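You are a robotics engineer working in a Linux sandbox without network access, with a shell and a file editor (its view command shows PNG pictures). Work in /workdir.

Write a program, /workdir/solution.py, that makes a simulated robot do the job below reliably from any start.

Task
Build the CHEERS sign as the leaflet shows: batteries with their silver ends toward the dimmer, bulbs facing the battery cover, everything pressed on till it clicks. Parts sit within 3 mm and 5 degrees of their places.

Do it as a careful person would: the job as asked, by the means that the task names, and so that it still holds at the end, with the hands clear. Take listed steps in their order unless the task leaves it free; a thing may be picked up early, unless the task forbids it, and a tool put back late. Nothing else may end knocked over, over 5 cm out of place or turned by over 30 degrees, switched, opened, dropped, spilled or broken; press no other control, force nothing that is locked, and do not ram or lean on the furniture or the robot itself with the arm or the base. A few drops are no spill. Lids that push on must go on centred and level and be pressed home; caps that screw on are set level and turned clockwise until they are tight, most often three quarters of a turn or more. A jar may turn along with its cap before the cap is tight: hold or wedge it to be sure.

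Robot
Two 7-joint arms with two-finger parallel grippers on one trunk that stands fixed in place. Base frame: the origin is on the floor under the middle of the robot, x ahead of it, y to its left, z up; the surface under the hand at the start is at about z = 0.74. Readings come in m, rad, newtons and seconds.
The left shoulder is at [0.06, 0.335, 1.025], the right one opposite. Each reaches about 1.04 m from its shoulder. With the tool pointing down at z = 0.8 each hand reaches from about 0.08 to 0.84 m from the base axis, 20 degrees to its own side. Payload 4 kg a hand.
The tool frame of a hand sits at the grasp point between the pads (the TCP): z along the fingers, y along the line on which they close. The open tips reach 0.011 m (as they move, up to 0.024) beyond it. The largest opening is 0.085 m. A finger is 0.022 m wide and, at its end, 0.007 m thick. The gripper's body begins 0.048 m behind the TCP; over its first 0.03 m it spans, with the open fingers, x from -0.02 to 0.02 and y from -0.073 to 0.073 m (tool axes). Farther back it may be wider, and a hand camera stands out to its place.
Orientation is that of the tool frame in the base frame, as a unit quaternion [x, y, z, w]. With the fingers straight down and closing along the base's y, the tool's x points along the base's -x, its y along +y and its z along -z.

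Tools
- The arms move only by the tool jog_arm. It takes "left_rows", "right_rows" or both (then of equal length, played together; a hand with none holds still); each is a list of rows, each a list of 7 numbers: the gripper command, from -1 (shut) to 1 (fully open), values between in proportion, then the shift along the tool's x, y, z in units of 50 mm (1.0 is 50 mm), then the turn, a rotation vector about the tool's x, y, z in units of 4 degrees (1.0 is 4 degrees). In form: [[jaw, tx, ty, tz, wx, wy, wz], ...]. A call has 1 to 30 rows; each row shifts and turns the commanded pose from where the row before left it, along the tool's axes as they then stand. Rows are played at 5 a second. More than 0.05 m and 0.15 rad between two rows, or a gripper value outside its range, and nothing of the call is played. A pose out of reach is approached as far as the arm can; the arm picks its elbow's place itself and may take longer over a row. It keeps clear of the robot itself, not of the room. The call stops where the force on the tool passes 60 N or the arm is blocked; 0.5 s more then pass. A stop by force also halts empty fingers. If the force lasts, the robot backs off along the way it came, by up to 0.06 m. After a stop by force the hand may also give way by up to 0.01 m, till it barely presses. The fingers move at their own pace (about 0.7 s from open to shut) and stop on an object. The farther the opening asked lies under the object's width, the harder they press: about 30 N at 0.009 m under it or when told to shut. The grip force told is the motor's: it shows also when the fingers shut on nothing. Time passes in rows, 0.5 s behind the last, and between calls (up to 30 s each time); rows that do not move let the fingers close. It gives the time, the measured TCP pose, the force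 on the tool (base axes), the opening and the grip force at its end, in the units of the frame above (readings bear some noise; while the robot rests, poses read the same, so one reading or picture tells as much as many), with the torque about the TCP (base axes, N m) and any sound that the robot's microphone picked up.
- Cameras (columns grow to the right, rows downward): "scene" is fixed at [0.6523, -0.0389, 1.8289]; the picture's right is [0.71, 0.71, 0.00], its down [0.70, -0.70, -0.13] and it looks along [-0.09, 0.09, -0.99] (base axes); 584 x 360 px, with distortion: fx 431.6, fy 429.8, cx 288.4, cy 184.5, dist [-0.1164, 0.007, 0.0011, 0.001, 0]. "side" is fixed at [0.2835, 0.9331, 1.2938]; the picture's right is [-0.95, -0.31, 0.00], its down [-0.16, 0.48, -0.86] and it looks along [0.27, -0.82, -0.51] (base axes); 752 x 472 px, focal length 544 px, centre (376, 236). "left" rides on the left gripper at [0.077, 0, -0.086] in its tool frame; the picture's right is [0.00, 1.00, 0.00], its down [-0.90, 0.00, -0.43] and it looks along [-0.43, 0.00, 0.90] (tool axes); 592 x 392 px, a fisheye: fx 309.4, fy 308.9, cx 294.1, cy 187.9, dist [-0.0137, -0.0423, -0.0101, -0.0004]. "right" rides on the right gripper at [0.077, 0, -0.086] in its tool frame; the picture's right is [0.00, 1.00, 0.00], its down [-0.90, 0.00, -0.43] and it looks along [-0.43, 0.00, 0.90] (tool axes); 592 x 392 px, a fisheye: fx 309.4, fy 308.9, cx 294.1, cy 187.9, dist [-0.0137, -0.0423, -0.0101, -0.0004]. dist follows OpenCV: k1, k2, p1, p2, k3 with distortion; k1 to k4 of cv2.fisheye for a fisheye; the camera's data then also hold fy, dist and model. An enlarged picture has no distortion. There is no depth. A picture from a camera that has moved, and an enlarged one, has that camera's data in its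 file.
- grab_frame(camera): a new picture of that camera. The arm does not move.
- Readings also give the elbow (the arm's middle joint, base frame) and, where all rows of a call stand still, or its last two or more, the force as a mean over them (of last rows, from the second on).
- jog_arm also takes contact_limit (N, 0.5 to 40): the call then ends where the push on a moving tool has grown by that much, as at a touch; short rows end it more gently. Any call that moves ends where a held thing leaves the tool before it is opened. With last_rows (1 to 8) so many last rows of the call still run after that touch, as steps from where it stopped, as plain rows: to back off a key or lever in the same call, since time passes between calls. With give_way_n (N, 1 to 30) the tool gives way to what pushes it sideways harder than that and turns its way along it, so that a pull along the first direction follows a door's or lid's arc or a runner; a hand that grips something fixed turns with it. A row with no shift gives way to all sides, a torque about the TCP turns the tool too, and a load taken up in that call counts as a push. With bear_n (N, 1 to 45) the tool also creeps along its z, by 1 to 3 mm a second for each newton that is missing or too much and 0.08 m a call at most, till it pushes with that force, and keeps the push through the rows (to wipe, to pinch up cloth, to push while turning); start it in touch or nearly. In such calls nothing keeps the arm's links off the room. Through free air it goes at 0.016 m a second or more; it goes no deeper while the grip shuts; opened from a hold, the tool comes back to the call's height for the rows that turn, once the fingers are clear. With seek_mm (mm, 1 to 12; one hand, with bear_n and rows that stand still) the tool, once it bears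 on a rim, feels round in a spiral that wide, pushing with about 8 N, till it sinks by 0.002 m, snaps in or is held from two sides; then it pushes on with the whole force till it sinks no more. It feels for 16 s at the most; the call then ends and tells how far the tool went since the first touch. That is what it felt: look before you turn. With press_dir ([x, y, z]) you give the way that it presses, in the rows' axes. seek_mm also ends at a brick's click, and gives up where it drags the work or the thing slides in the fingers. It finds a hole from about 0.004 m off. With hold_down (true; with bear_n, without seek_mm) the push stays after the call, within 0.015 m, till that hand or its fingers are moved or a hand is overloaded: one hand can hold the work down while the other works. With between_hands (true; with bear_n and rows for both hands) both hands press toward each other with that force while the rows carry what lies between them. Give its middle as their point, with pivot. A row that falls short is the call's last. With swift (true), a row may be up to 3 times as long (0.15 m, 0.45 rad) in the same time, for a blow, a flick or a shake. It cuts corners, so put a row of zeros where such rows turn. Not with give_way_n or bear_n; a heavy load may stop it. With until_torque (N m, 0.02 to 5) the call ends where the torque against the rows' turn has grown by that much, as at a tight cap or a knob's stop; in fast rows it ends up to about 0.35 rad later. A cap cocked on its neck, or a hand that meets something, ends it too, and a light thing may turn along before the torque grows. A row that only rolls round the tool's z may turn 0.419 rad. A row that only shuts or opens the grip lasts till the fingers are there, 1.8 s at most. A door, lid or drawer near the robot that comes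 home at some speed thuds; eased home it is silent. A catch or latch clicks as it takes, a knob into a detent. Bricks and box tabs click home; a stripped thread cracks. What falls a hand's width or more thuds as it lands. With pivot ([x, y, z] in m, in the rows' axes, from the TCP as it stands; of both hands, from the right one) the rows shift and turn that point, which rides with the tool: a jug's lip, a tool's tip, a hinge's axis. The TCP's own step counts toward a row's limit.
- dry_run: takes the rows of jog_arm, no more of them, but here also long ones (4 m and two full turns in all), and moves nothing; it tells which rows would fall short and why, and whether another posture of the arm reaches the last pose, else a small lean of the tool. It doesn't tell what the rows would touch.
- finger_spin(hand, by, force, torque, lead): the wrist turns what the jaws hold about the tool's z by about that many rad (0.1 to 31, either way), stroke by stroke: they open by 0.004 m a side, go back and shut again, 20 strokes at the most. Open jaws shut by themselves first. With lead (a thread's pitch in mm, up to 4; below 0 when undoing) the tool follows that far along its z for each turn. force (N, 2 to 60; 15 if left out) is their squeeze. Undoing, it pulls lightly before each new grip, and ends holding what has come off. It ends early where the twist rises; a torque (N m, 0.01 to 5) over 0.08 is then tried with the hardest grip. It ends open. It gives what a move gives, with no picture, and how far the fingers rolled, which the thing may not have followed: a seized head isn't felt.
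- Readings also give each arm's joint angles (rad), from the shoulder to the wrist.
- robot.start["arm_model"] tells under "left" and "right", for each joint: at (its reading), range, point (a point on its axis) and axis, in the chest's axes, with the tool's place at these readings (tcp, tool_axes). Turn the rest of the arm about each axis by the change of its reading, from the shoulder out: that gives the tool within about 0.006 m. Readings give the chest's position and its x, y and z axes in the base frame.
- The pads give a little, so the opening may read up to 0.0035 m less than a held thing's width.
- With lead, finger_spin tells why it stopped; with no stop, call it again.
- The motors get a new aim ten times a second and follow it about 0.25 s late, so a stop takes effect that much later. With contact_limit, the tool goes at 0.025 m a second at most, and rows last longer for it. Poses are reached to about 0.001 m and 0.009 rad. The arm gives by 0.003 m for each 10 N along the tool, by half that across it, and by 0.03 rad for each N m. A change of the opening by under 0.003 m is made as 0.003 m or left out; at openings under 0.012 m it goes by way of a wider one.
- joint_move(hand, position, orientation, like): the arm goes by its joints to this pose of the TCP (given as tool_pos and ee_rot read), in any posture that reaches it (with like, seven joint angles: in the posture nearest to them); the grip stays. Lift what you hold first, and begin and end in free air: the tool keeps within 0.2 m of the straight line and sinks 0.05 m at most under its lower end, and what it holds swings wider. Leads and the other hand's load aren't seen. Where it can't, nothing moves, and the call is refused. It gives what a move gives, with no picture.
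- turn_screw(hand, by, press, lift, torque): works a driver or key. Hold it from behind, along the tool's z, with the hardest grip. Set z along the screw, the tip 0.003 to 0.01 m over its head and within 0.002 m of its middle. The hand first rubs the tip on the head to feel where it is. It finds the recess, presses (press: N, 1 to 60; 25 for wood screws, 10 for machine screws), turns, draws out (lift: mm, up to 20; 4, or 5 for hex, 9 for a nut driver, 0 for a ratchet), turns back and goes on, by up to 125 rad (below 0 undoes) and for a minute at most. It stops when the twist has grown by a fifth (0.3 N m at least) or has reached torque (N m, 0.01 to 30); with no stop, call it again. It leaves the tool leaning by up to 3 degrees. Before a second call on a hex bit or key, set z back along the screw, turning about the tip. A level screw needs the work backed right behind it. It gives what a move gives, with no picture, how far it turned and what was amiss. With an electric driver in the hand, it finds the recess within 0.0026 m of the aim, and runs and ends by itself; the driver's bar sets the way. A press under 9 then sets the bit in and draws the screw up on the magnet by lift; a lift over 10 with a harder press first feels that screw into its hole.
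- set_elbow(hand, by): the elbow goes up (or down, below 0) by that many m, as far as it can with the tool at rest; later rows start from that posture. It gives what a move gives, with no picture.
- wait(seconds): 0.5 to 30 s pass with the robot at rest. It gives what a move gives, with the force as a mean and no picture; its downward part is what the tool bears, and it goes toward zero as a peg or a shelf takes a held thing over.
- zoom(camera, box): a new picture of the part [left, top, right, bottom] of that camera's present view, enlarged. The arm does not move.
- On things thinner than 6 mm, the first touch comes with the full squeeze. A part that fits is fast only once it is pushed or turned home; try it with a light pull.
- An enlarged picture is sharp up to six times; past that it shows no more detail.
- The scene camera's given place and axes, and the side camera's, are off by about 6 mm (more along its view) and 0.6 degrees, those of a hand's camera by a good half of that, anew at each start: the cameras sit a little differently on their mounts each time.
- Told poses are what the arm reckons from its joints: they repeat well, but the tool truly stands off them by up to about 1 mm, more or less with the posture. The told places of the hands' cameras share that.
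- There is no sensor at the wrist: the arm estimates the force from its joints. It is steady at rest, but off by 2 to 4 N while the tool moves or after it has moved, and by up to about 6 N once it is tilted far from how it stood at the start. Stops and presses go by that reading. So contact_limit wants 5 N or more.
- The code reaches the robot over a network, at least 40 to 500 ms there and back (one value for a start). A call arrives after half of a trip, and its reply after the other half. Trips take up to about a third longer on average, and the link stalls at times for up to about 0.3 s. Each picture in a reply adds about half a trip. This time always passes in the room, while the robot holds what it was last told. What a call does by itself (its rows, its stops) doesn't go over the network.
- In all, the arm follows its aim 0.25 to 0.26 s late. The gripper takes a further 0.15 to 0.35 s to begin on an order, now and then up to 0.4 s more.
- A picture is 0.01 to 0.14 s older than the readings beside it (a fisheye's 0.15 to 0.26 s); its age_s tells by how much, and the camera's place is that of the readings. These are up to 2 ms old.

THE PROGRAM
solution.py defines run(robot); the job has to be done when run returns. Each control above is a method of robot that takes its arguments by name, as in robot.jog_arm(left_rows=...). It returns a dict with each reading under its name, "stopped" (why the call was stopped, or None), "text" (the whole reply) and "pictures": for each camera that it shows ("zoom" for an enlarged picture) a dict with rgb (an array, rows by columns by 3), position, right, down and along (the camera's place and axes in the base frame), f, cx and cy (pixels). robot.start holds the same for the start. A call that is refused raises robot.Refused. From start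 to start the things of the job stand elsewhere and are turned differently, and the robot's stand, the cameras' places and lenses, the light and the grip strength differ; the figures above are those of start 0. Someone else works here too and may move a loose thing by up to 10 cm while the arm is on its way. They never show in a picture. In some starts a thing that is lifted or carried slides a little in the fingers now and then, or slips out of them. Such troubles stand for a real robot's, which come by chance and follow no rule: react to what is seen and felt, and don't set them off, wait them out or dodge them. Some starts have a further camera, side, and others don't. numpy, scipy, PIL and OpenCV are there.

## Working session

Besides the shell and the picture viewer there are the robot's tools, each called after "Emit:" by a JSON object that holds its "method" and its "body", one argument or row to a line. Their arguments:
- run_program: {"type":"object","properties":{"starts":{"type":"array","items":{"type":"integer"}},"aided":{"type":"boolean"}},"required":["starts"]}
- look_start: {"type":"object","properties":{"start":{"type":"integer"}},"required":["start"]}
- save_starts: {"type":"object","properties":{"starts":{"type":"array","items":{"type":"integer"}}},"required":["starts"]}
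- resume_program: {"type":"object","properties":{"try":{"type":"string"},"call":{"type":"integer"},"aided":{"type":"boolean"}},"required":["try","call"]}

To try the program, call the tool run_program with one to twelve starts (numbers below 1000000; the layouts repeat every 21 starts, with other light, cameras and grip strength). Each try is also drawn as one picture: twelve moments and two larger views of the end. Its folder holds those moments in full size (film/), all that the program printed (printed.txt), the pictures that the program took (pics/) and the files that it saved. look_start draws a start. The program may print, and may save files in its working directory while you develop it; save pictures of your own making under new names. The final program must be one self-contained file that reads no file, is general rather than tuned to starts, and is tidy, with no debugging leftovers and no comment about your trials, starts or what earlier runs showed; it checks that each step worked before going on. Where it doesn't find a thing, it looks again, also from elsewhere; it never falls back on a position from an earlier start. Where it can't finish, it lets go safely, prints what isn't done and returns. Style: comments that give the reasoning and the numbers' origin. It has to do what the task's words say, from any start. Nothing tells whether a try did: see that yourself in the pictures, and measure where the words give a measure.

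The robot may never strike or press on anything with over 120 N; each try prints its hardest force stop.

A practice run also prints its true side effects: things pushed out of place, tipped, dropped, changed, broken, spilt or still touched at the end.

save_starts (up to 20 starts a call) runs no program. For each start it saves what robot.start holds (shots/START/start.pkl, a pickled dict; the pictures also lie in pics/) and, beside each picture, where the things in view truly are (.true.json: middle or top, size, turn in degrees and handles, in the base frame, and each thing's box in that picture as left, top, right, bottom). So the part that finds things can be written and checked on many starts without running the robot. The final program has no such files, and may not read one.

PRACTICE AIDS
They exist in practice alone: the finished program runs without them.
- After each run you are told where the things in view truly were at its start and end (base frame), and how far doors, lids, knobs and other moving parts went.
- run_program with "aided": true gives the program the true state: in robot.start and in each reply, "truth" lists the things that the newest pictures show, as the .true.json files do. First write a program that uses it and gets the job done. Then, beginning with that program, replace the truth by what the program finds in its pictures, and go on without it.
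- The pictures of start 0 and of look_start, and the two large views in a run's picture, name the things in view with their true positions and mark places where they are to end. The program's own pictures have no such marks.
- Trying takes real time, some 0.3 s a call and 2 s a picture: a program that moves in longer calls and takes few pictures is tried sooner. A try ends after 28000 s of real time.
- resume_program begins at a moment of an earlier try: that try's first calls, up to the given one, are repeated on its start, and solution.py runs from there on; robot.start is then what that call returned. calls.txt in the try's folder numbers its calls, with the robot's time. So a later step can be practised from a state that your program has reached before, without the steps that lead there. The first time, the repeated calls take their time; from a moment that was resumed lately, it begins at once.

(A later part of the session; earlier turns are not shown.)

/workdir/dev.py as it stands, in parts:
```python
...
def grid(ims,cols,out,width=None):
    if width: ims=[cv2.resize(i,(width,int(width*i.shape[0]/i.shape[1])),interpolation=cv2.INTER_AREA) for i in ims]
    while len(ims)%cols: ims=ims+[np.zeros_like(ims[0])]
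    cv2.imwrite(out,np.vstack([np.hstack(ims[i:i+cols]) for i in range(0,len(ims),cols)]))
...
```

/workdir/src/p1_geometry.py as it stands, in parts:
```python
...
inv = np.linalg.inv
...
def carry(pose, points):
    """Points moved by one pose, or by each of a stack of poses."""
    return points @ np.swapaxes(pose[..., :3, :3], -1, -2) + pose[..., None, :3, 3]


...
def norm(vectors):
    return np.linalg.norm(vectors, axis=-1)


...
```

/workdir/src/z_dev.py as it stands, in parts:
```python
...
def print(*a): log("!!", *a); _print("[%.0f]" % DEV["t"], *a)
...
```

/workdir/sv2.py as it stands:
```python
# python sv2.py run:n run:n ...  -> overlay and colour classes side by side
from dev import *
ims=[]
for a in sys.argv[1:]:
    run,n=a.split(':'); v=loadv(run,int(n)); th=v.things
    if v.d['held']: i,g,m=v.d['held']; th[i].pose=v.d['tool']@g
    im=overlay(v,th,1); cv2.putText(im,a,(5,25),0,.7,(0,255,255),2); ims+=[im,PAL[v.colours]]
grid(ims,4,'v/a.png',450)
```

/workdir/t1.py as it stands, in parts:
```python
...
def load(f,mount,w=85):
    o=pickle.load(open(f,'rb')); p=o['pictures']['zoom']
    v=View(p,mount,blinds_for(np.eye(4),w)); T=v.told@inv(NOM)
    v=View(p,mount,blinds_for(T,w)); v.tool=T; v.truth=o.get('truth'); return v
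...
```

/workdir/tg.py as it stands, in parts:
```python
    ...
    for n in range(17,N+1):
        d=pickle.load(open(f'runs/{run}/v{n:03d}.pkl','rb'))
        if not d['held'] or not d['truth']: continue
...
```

View /workdir/runs/017_start12/film.png

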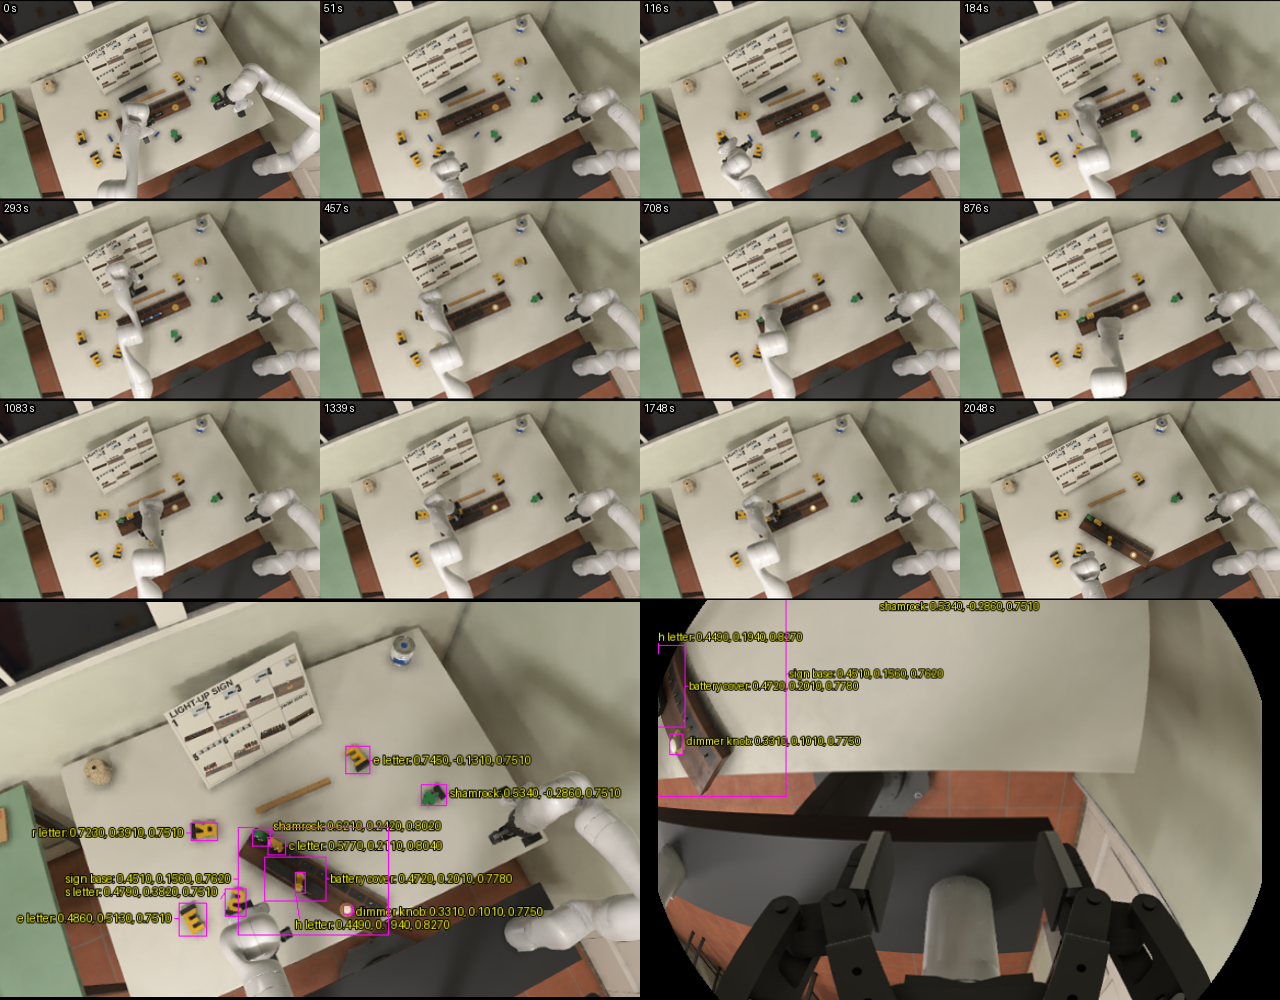

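```bash
cd /workdir && export OMP_NUM_THREADS=1 && python lg.py 017_start12 1930 2100 all | cut -c1-190; python sv2.py 017_start12:51 017_start12:53 017_start12:54 017_start12:55 017_start12:56 017_start12:57
```

```text
== runs/017_start12
[1934.7] lower h 0.2 False err [-0.5 0.1] [-0.2 0.1 -0. ]
[1937.8] TAKE left H [449.8 197.5 778. ] yaw 150.0 std pinch 0 slant 0 lean 0 open 32
[1950.0] lower h 0.8 False err [-1.1 -0.1] [ 0.1 0.1 -0.1]
[1953.0] FIT H
[1960.9] v128 base True [-0.7 -4.3 0. 0. 0. 0. ] 0.27 0.97
[1960.9] v128 grip [ 1.4 -1.5 15. ] d [ 0.5 -1.5 0. ] [-0. 0.1 0. ] 0.40 0.95 w 17.5
[1969.7] lower h -0.1 False err [-0.4 0.2] [-0.1 -0. 0.1]
[1970.8] v129 grip [ 0.7 -1.5 15. ] d [-0.8 -0. 0. ] [-0. 0. -0.] 0.25 0.98 w 17.5
[1974.4] lower h 1.8 False err [-0.3 -0.6] [-0.3 -0.1 -0.1]
[1977.0] press 25 {} False [ 0.3 -1. 0. ]
[1979.5] v130 grip [ 0.5 -1.4 15. ] d [-0.2 0.1 -0. ] [ 0. -0. -0.] 0.19 1.00 w 17.5
[1981.7] lower h 1.5 False err [ 0.1 -1.3] [-0.2 0. 0.1]
[1998.9] ~ jog_arm {'bear_n': 25, 'seek_mm': 4} the left tool went since the first touch: [0.0008, 0.0002, -0.0002]
[1998.9] press 25 {'seek_mm': 4} False [ 0.8 -0.9 1.1]
[2001.5] press 30 {} False [ 0.9 -1.4 -0.5]
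[2004.0] v131 base True [ 2.7 -0.5 0. 0. 0. 0.2] 0.16 0.93
[2004.0] v131 grip [-0.3 -1.2 15. ] d [-0.8 0.3 -0. ] [ 0. -0. -0.] 0.14 1.00 w 17.5
[2006.0] lower h 1.1 False err [0.7 0.2] [ 0.1 -0.5 -0.2]
[2023.2] ~ jog_arm {'bear_n': 25, 'seek_mm': 5} the left tool went since the first touch: [-0.0004, -0.001, -0.0002]
[2023.2] press 25 {'seek_mm': 5} False [ 0.4 -1. 0.5]
[2025.8] press 35 {} False [ 0.2 -2.8 -8.2]
[2027.6] !! Setback: the H does not click home
[2027.6] !! Giving up, as the H does not click home. Not done: H, E, E, R, S, shamrock
[2027.6] PUT H [446.2 195.9 778. ] yaw 150.0 std
[2035.4] v132 base True [ 0. 0. 0. 0. 0. -0.] 0.08 0.17
[2035.4] v132 grip [ 0.4 -1.6 15. ] d [ 0.8 -0.5 -0. ] [ 0. -0. -0.] 0.48 0.86 w 17.5 UNTRUSTED
[2039.9] ~ jog_arm {'contact_limit': 6} stopped in row 12 (left hand): touch
[2041.1] ~ jog_arm {'contact_limit': 6} stopped in row 3 (left hand): touch
[2041.1] lower h 45.8 False err [ 0.2 -0.3] [-0. -0. -0.1]
[2047.5] !! END pictures 132
```

View /workdir/v/a.png

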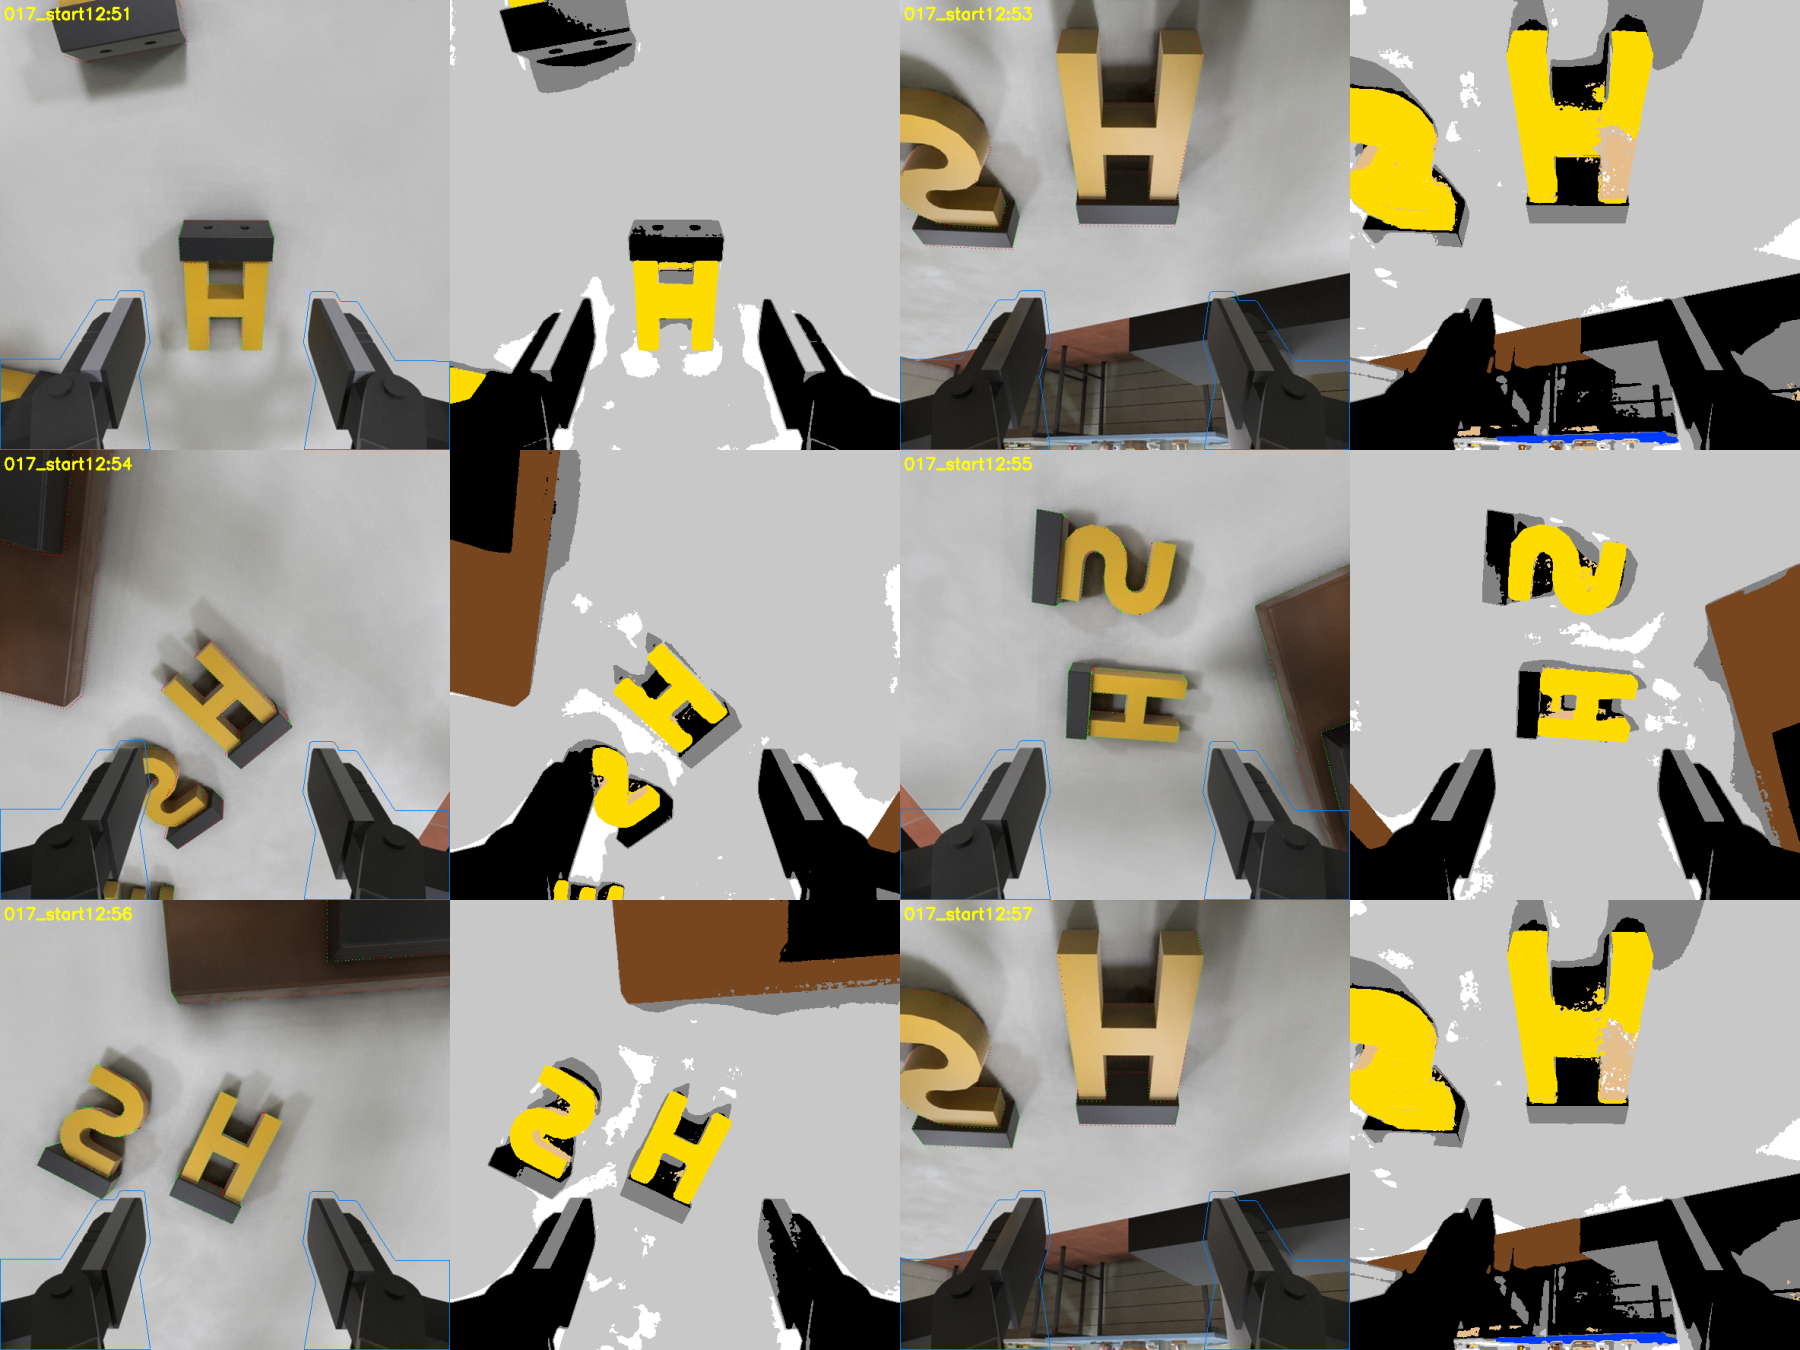

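```bash
cd /workdir && export OMP_NUM_THREADS=1 && python lg.py 017_start17 300 640 all | cut -c1-190
```

```text
== runs/017_start17
[ 301.8] lower h 1.5 False err [0.3 0. ] [ 0. -0. -0.1]
[ 304.4] ~ jog_arm {'bear_n': 25} heard: snap
[ 304.4] press 25 {} True [0.1 0.4 0.7]
[ 308.9] confirmed cover after 1
[ 308.9] truth battery cover [0.531, 0.293, 0.778] -90.0 0 mine [531.3 292.5 777.5] 0
[ 308.9] TAKE left knob [672.8 70.7 748.6] yaw 4.1 std pinch 0 slant 0 lean 0 open 36
[ 315.3] v33 base True [ 0.3 -0.1 0. 0. 0. -0.2] 0.14 0.60
[ 324.2] lower h 0.3 True err [ 0.2 -0.5] [-0. 0.2 -0. ]
[ 327.3] FIT knob
[ 331.1] v34 grip [-1.1 0. 17.3] d [-0.5 0. 0. ] [ 0. -0. -0.] 0.46 0.11 w 22.4
[ 337.5] lower h -0.3 False err [-0.4 -0.9] [0.2 0.2 0.1]
[ 338.6] v35 grip [-3.2 0. 21. ] d [-2.1 0. 3.7] [ 0. -0. -0.] 0.46 0.13 w 22.4
[ 341.8] ~ jog_arm {'contact_limit': 6} stopped in row 7 (left hand): touch
[ 341.8] lower h 6.8 False err [-0.1 -0.4] [-0.1 -0.3 0.1]
[ 344.4] press 25 {} False [ 3.5 -4.4 -1. ]
[ 346.8] v36 grip [-5.9 -0.2 21. ] d [-2.7 -0.2 0. ] [ 0. -0. 0.] 0.50 0.02 w 22.7
[ 349.6] ~ jog_arm {'contact_limit': 6} stopped in row 3 (left hand): touch
[ 349.6] lower h 4.5 False err [ 1.1 -0.5] [-0.3 -0.4 -0.1]
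[ 361.6] ~ jog_arm {'bear_n': 25, 'seek_mm': 4} the left tool went since the first touch: [0.0011, -0.014, -0.0008]
[ 361.6] press 25 {'seek_mm': 4} False [ 2.7 -15.1 -1.6]
[ 364.2] press 30 {} False [ 8.3 -20.2 -6.9]
[ 367.1] v37 base True [-0.5 2.7 0. 0. 0. 0.9] 0.29 0.99
[ 367.1] v37 grip [-5.2 -0.1 21. ] d [0.7 0. 0. ] [-0. -0. 0.] 0.50 0.01 w 22.7
[ 369.6] ~ jog_arm {'contact_limit': 6} stopped in row 3 (left hand): touch
[ 369.6] lower h 2.9 False err [ 1.3 -0.1] [-0.1 -0.2 0.1]
[ 382.4] ~ jog_arm {'bear_n': 25, 'seek_mm': 5} the left tool went since the first touch: [0.0074, 0.0049, -0.0088] / stopped in row 10 (left hand): it sank and bears aga
[ 382.4] press 25 {'seek_mm': 5} False [ 8.7 4.8 -6. ]
[ 385.0] press 35 {} False [ 9.1 4.2 -6.6]
[ 386.8] !! Setback: the knob does not click home
[ 388.0] PUT knob [406.5 130.7 748.6] yaw 60.0 std
[ 392.4] v38 base True [-2.6 3.8 0. 0. 0. -0. ] 0.08 0.96
[ 392.4] v38 grip [-4.8 -0.4 21. ] d [ 0.4 -0.2 0. ] [ 0. -0. -0.] 0.58 0.13 w 22.7 UNTRUSTED
[ 400.5] lower h 0.2 False err [-0.4 0.1] [0. 0.1 0.1]
[ 403.5] TAKE left knob [406.5 130.7 748.6] yaw 60.0 std pinch 0 slant 0 lean 0 open 36
[ 406.7] EXAMINE knob [406.5 130.7 748.6] from v40
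[ 413.4] v40 base True [ 1.1 -3.9 0. 0. 0. 0.6] 0.15 1.00
[ 423.2] v41 base True [0.2 0.3 0. 0. 0. 0.7] 0.17 0.67
[ 429.3] -> knob [407.9 129.4 748.4] yaw 166.4 up [-0.54 -0.03 0.84] 0.71 askew True
[ 429.3] truth dimmer knob [0.407, 0.13, 0.751] 70.0 85 mine [407.9 129.4 748.4] 33
[ 429.3] TAKE left knob [407.9 129.4 748.4] yaw 166.4 up [-0.54 -0.03 0.84] pinch 0 slant 2 lean -2 open 36
[ 436.7] v43 base True [-2.9 3. 0. 0. 0. 0. ] 0.07 0.96
[ 436.7] !! Setback: the knob lies otherwise than was thought
[ 436.7] TAKE left knob [407.2 131.3 748.4] yaw 174.8 up [-0.54 -0.03 0.84] pinch 0 slant 7 lean 7 open 36
[ 450.2] lower h 0.1 False err [-0.3 0.4] [ 0.1 -0.1 0. ]
[ 452.8] !! Setback: the fingers did not close on the knob as they should
[ 454.2] SEARCH knob 2
[ 457.4] v45 base True [ 4. -3.5 0. 0. 0. -0. ] 0.25 0.96
[ 468.6] v48 * moved knob [411.7 130. 748.4] yaw 163.8 up [-0.54 -0.03 0.84] [ 4.5 -1.3 0. ]
[ 468.6] search -> True
[ 468.6] TAKE right knob [411.7 130. 748.4] yaw 163.8 up [-0.54 -0.03 0.84] pinch 0 slant 2 lean 2 open 36
[ 480.5] EXAMINE knob [409.4 130.3 748.4] from v50
[ 493.2] v50 base True [-1.1 -2.3 0. 0. 0. 0.5] 0.18 0.99
[ 503.0] v51 base True [-0.1 4. 0. 0. 0. -0.3] 0.17 0.81
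[ 509.1] -> knob [399. 132.5 750.7] yaw -2.6 up [-0.8 0.02 0.6 ] 0.67 askew True
[ 509.1] truth dimmer knob [0.406, 0.131, 0.751] 71.0 90 mine [399. 132.5 750.7] 53
[ 509.1] TAKE left knob [399. 132.5 750.7] yaw -2.6 up [-0.8 0.02 0.6 ] pinch 0 slant 16 lean -1 open 36
[ 517.3] v53 - lost knob [399. 132.5 750.7] yaw -2.6 up [-0.8 0.02 0.6 ]
[ 517.3] !! Setback: the knob is not where it was
[ 517.3] SEARCH knob 2
[ 521.0] v54 base True [ 0.2 -5.8 0. 0. 0. -0.1] 0.50 0.97
[ 521.0] EXAMINE knob [406.8 132.6 766. ] from v55
[ 543.1] v57 + new knob [406.5 131.1 748.6] yaw 14.9 std 1.00 0.62
[ 543.1] EXAMINE knob [533.9 -12.8 766. ] from v58
[ 587.7] EXAMINE knob [544. -11.9 766. ] from v62
[ 616.4] EXAMINE knob [397.1 447.9 766. ] from v65
```

```bash
cd /workdir && export OMP_NUM_THREADS=1 && python sv2.py 017_start17:33 017_start17:34 017_start17:35 017_start17:36 017_start17:40 017_start17:42; grep -h "grip" runs/01[2-7]*/log.txt | grep "w 2[12]\." | sed 's/  */ /g' | cut -c1-120 | head -50
```

```text
[ 349.2] v37 grip [-1.1 -0.1 16.9] d [-0.5 -0.1 -0. ] [-0. -1.7 -0. ] 0.42 0.16 w 22.7
[ 356.5] v38 grip [-1.1 -0. 16.9] d [0. 0.1 0. ] [-0. -0.6 -0. ] 0.38 0.14 w 22.7
[ 332.8] v34 grip [-1.3 0. 18.4] d [-0.9 0. 1.6] [-0. -0.3 -0. ] 0.62 0.05 w 22.7
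[ 340.2] v35 grip [-1.2 0. 18.4] d [ 0.1 0. -0. ] [-0. -1.5 -0. ] 0.62 0.06 w 22.7
[ 369.4] v34 grip [-0.4 0.1 17.4] d [-0.1 0.1 0.7] [-0. -2.3 -0. ] 0.69 0.27 w 22.7
[ 377.3] v35 grip [-0.3 0.1 17.4] d [ 0. -0. 0.] [-0. -0.5 -0. ] 0.65 0.21 w 22.7
[ 376.4] v35 grip [-3.4 0.2 22.5] d [-2.5 0.2 2.6] [-0. 0.9 0. ] 0.62 0.08 w 22.4
[ 384.5] v36 grip [-3. 0.3 22.5] d [0.3 0.1 0. ] [ 0. -1.3 -0. ] 0.62 0.04 w 22.4
[ 404.2] v36 grip [-0.8 -0. 16.5] d [-0.7 -0. -0.1] [-0. -1.6 0. ] 0.65 0.05 w 22.9
[ 412.1] v37 grip [-0.6 -0.1 16.5] d [ 0.2 -0.1 -0. ] [ 0. -1.1 -0. ] 0.58 0.05 w 22.9
[ 377.6] v36 grip [-0. 0.1 16.5] d [-0.4 0.1 -0.3] [-0. -0.9 -0. ] 0.62 0.09 w 22.8
[ 385.4] v37 grip [-0.6 0.1 17.8] d [-0.6 0. 1.3] [-0. -1.3 -0. ] 0.62 0.05 w 22.8
[ 423.1] v36 grip [ 0.1 0.1 21. ] d [0.2 0.1 1.4] [ 0. 0.1 -0. ] 0.54 0.17 w 22.8
[ 431.8] v37 grip [-0.5 0.1 23.3] d [-0.7 0.1 2.3] [-0. -1.7 -0. ] 0.46 0.16 w 22.8
[ 502.6] v40 grip [ 0.4 -0.1 17.3] d [-0.1 -0.1 -0. ] [-0. -0.4 -0. ] 0.31 0.03 w 22.3
[ 512.4] v41 grip [ 0.6 0. 17.3] d [0.2 0.1 0. ] [-0. -1.9 0. ] 0.31 0.02 w 22.3
[ 424.3] v40 grip [-0.7 0.1 17.2] d [-1.1 0.1 -0. ] [-0. -0.6 -0. ] 0.31 0.09 w 22.3
[ 431.6] v41 grip [-0.6 0.1 17.2] d [ 0.1 -0. -0. ] [-0. -0.3 -0. ] 0.27 0.08 w 22.3
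[ 457.4] v37 grip [ 1.2 -0. 16.5] d [ 0.7 -0. 0. ] [-0. -2.1 0. ] 0.46 0.05 w 22.5
[ 466.7] v38 grip [ 1.2 -0.1 16.5] d [ 0. -0.1 -0. ] [-0. -0.5 -0. ] 0.38 0.06 w 22.5
[ 468.3] v43 grip [-1.2 0.1 16.6] d [-0.9 0.1 0. ] [-0. -0.2 -0. ] 0.46 0.16 w 22.3
[ 476.6] v44 grip [-1.1 0.1 16.6] d [ 0.1 -0. 0. ] [-0. -0.6 -0. ] 0.46 0.13 w 22.3
[ 429.7] v36 grip [-1.3 0.2 18.7] d [-1.2 0.2 1.5] [-0. -2.2 0. ] 0.42 0.14 w 22.8
[ 438.7] v37 grip [-1.3 0.2 18.7] d [ 0. -0. 0.] [ 0. -0.9 0. ] 0.42 0.16 w 22.8
[ 394.4] v36 grip [-1. -0.1 16.6] d [-1.4 -0.1 -0. ] [ 0. -0.5 0. ] 0.62 0.11 w 22.8
[ 402.5] v37 grip [-1.7 -0.1 18. ] d [-0.7 0. 1.4] [-0. -0.8 -0. ] 0.62 0.18 w 22.8
[ 357.9] v34 grip [ 0.1 0.1 16.8] d [0.1 0.1 0. ] [0. 0. 0.] 0.62 0.44 w 22.3 
[ 365.5] v35 grip [ 0. -0.1 16.8] d [-0. -0.2 0. ] [0. 0. 0.] 0.58 0.51 w 22.3 
[ 374.7] v36 grip [ 0.1 0.2 17.1] d [0.1 0.2 0. ] [-0. -0. -0.] 0.69 0.06 w 22.9 
[ 382.1] v37 grip [-0.6 0.1 17.1] d [-0.7 -0.1 -0. ] [ 0. 0. -0.] 0.73 0.29 w 22.9 
[ 509.2] v41 grip [ 0.5 0. 20.4] d [ 0.2 0. -0. ] [0. 0. 0.] 0.58 0.13 w 22.7 
[ 517.9] v42 grip [ 0.4 0.1 20.4] d [-0. 0. 0.] [ 0. -0. 0.] 0.54 0.14 w 22.7 
[ 393.9] v34 grip [-0.1 0.3 17. ] d [ 0. 0.3 -0. ] [-0. 0. 0.] 0.31 0.15 w 22.8 
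[ 402.7] v35 grip [-0. 0.4 17. ] d [0.1 0. 0. ] [-0. -0. -0.] 0.31 0.18 w 22.8 
[ 352.8] v34 grip [-0.6 -0.2 16.6] d [-0.6 -0.2 0. ] [-0. -0. -0.] 0.69 0.21 w 22.7 
[ 361.1] v35 grip [-0.1 -0.2 16.6] d [ 0.5 -0. 0. ] [-0. -0. -0.] 0.65 0.16 w 22.7 
[ 331.1] v34 grip [-1.1 0. 17.3] d [-0.5 0. 0. ] [ 0. -0. -0.] 0.46 0.11 w 22.4 
[ 338.6] v35 grip [-3.2 0. 21. ] d [-2.1 0. 3.7] [ 0. -0. -0.] 0.46 0.13 w 22.4 
[ 346.8] v36 grip [-5.9 -0.2 21. ] d [-2.7 -0.2 0. ] [ 0. -0. 0.] 0.50 0.02 w 22.7 
[ 367.1] v37 grip [-5.2 -0.1 21. ] d [0.7 0. 0. ] [-0. -0. 0.] 0.50 0.01 w 22.7 
[ 392.4] v38 grip [-4.8 -0.4 21. ] d [ 0.4 -0.2 0. ] [ 0. -0. -0.] 0.58 0.13 w 22.7 UNTRUSTED
```

View /workdir/v/a.png

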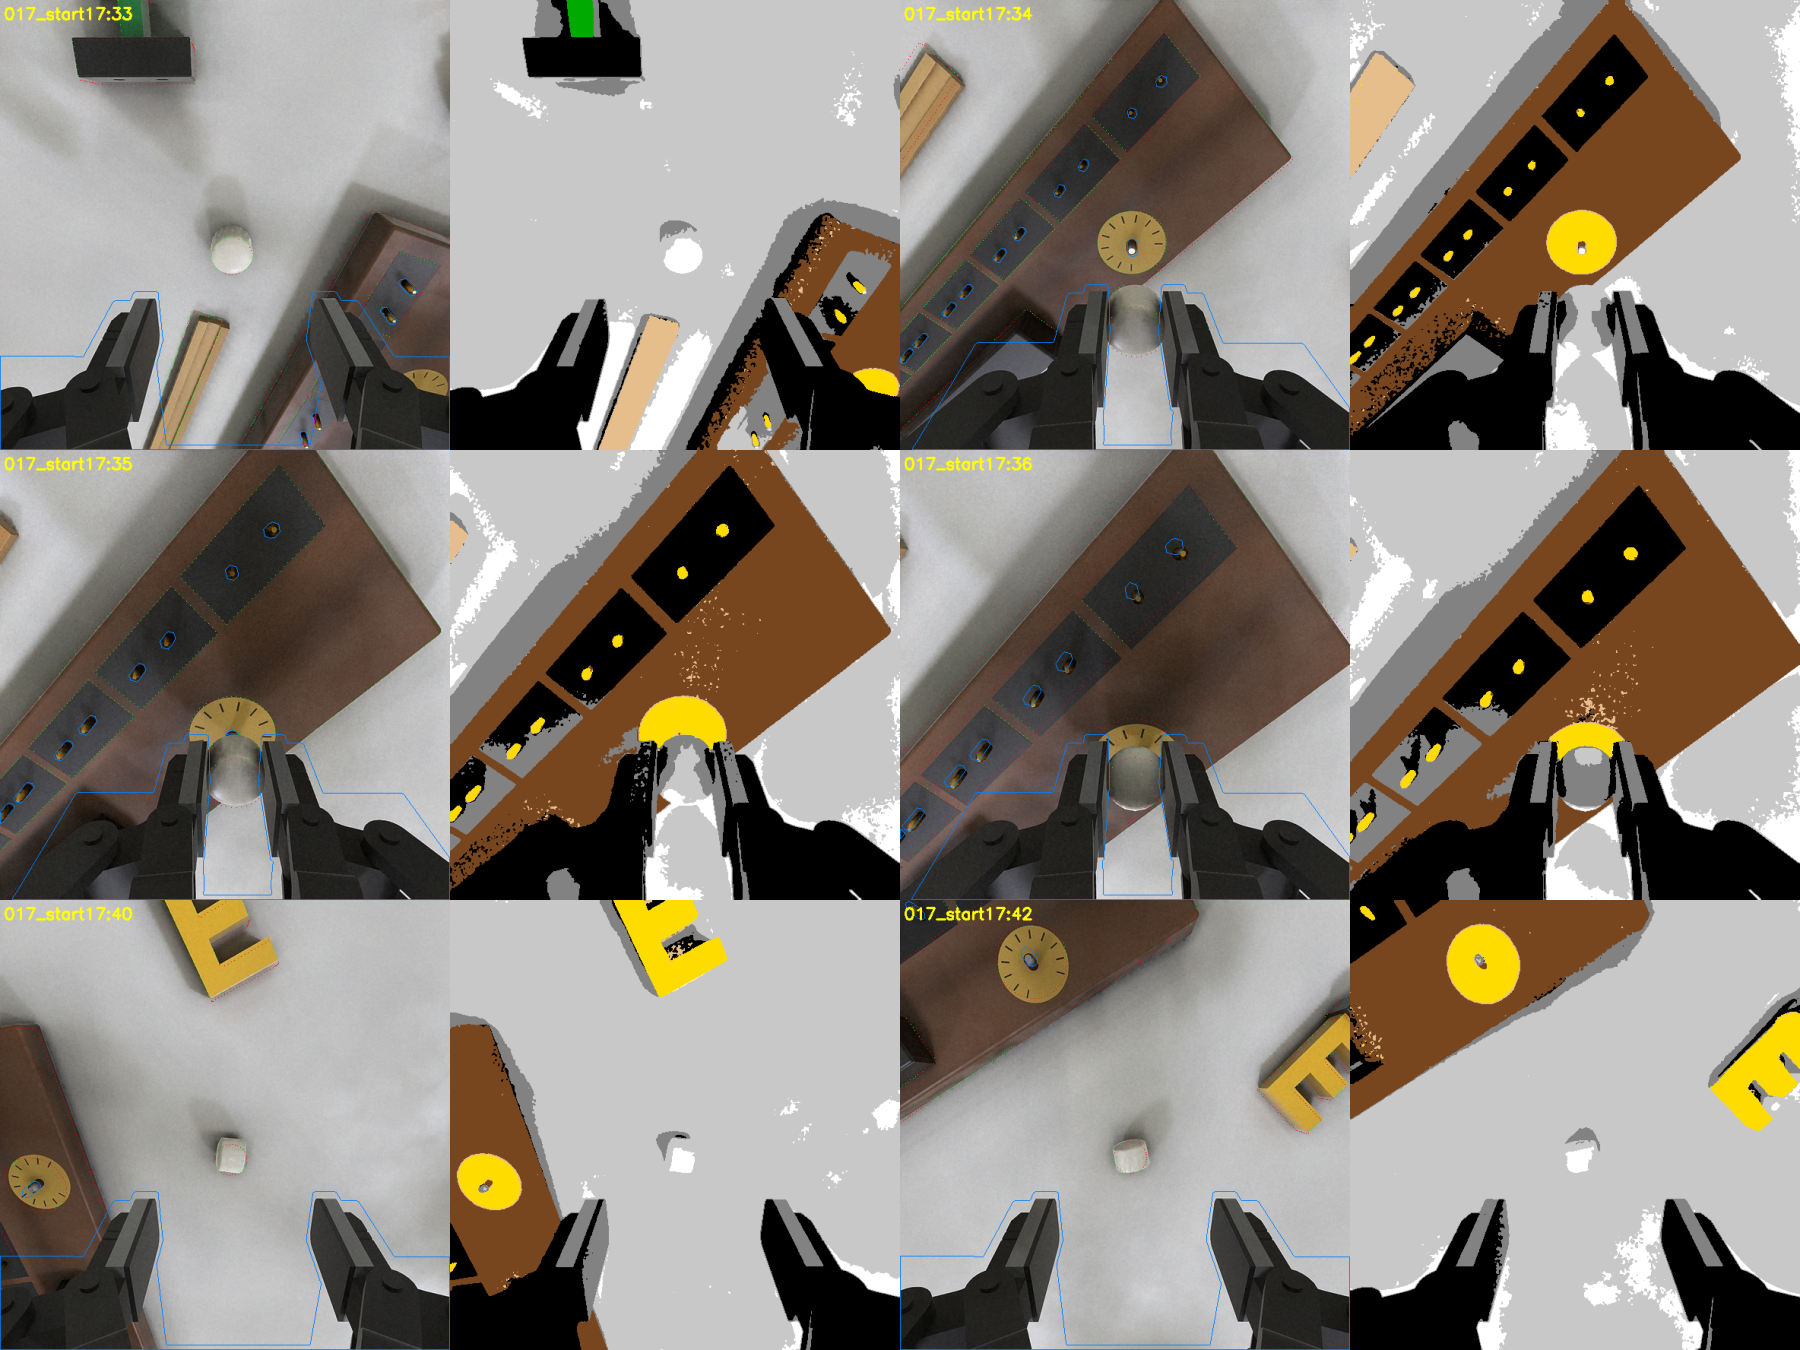

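```bash
cd /workdir && export OMP_NUM_THREADS=1 && cat > kn.py <<'E'
from dev import *
from tg import truth_of
out=[]
for run in ['017_start17']:
  for n in range(33,246):
    d=pickle.load(open(f'runs/{run}/v{n:03d}.pkl','rb'))
    T=d['truth']; T=T['things'] if isinstance(T,dict) else T
    k=[x for x in T or [] if x['name']=='dimmer knob']
    if not k: continue
    k=k[0]; C=np.array(k['centre'])*1000; cam=d['tool']@d['mount']; l=carry(inv(cam),C)[0]
    px=d['pic']['f']*l[:2]/l[2]+(d['pic']['cx'],d['pic']['cy'])
    im=cv2.imdecode(d['png'],1)
    if not(40<px[0]<im.shape[1]-40 and 40<px[1]<im.shape[0]-40) or norm(l)>300: continue
    s=d['pic']['f']*22/l[2]
    c=cv2.warpAffine(im,np.array([[75/s,0,75-75/s*px[0]],[0,75/s,75-75/s*px[1]]]),(150,150),flags=cv2.INTER_CUBIC)[:,:,::-1].copy()
    cv2.putText(c,'%d t%d y%d%s'%(n,k['tilt'],k['yaw'],' H' if d['held'] else ''),(2,12),0,.42,(0,0,255),1); out.append(c)
print(len(out),im.shape); grid(out[:96],12,'v/a.png')
E
python kn.py
```

```text
84 (592, 592, 3)
```

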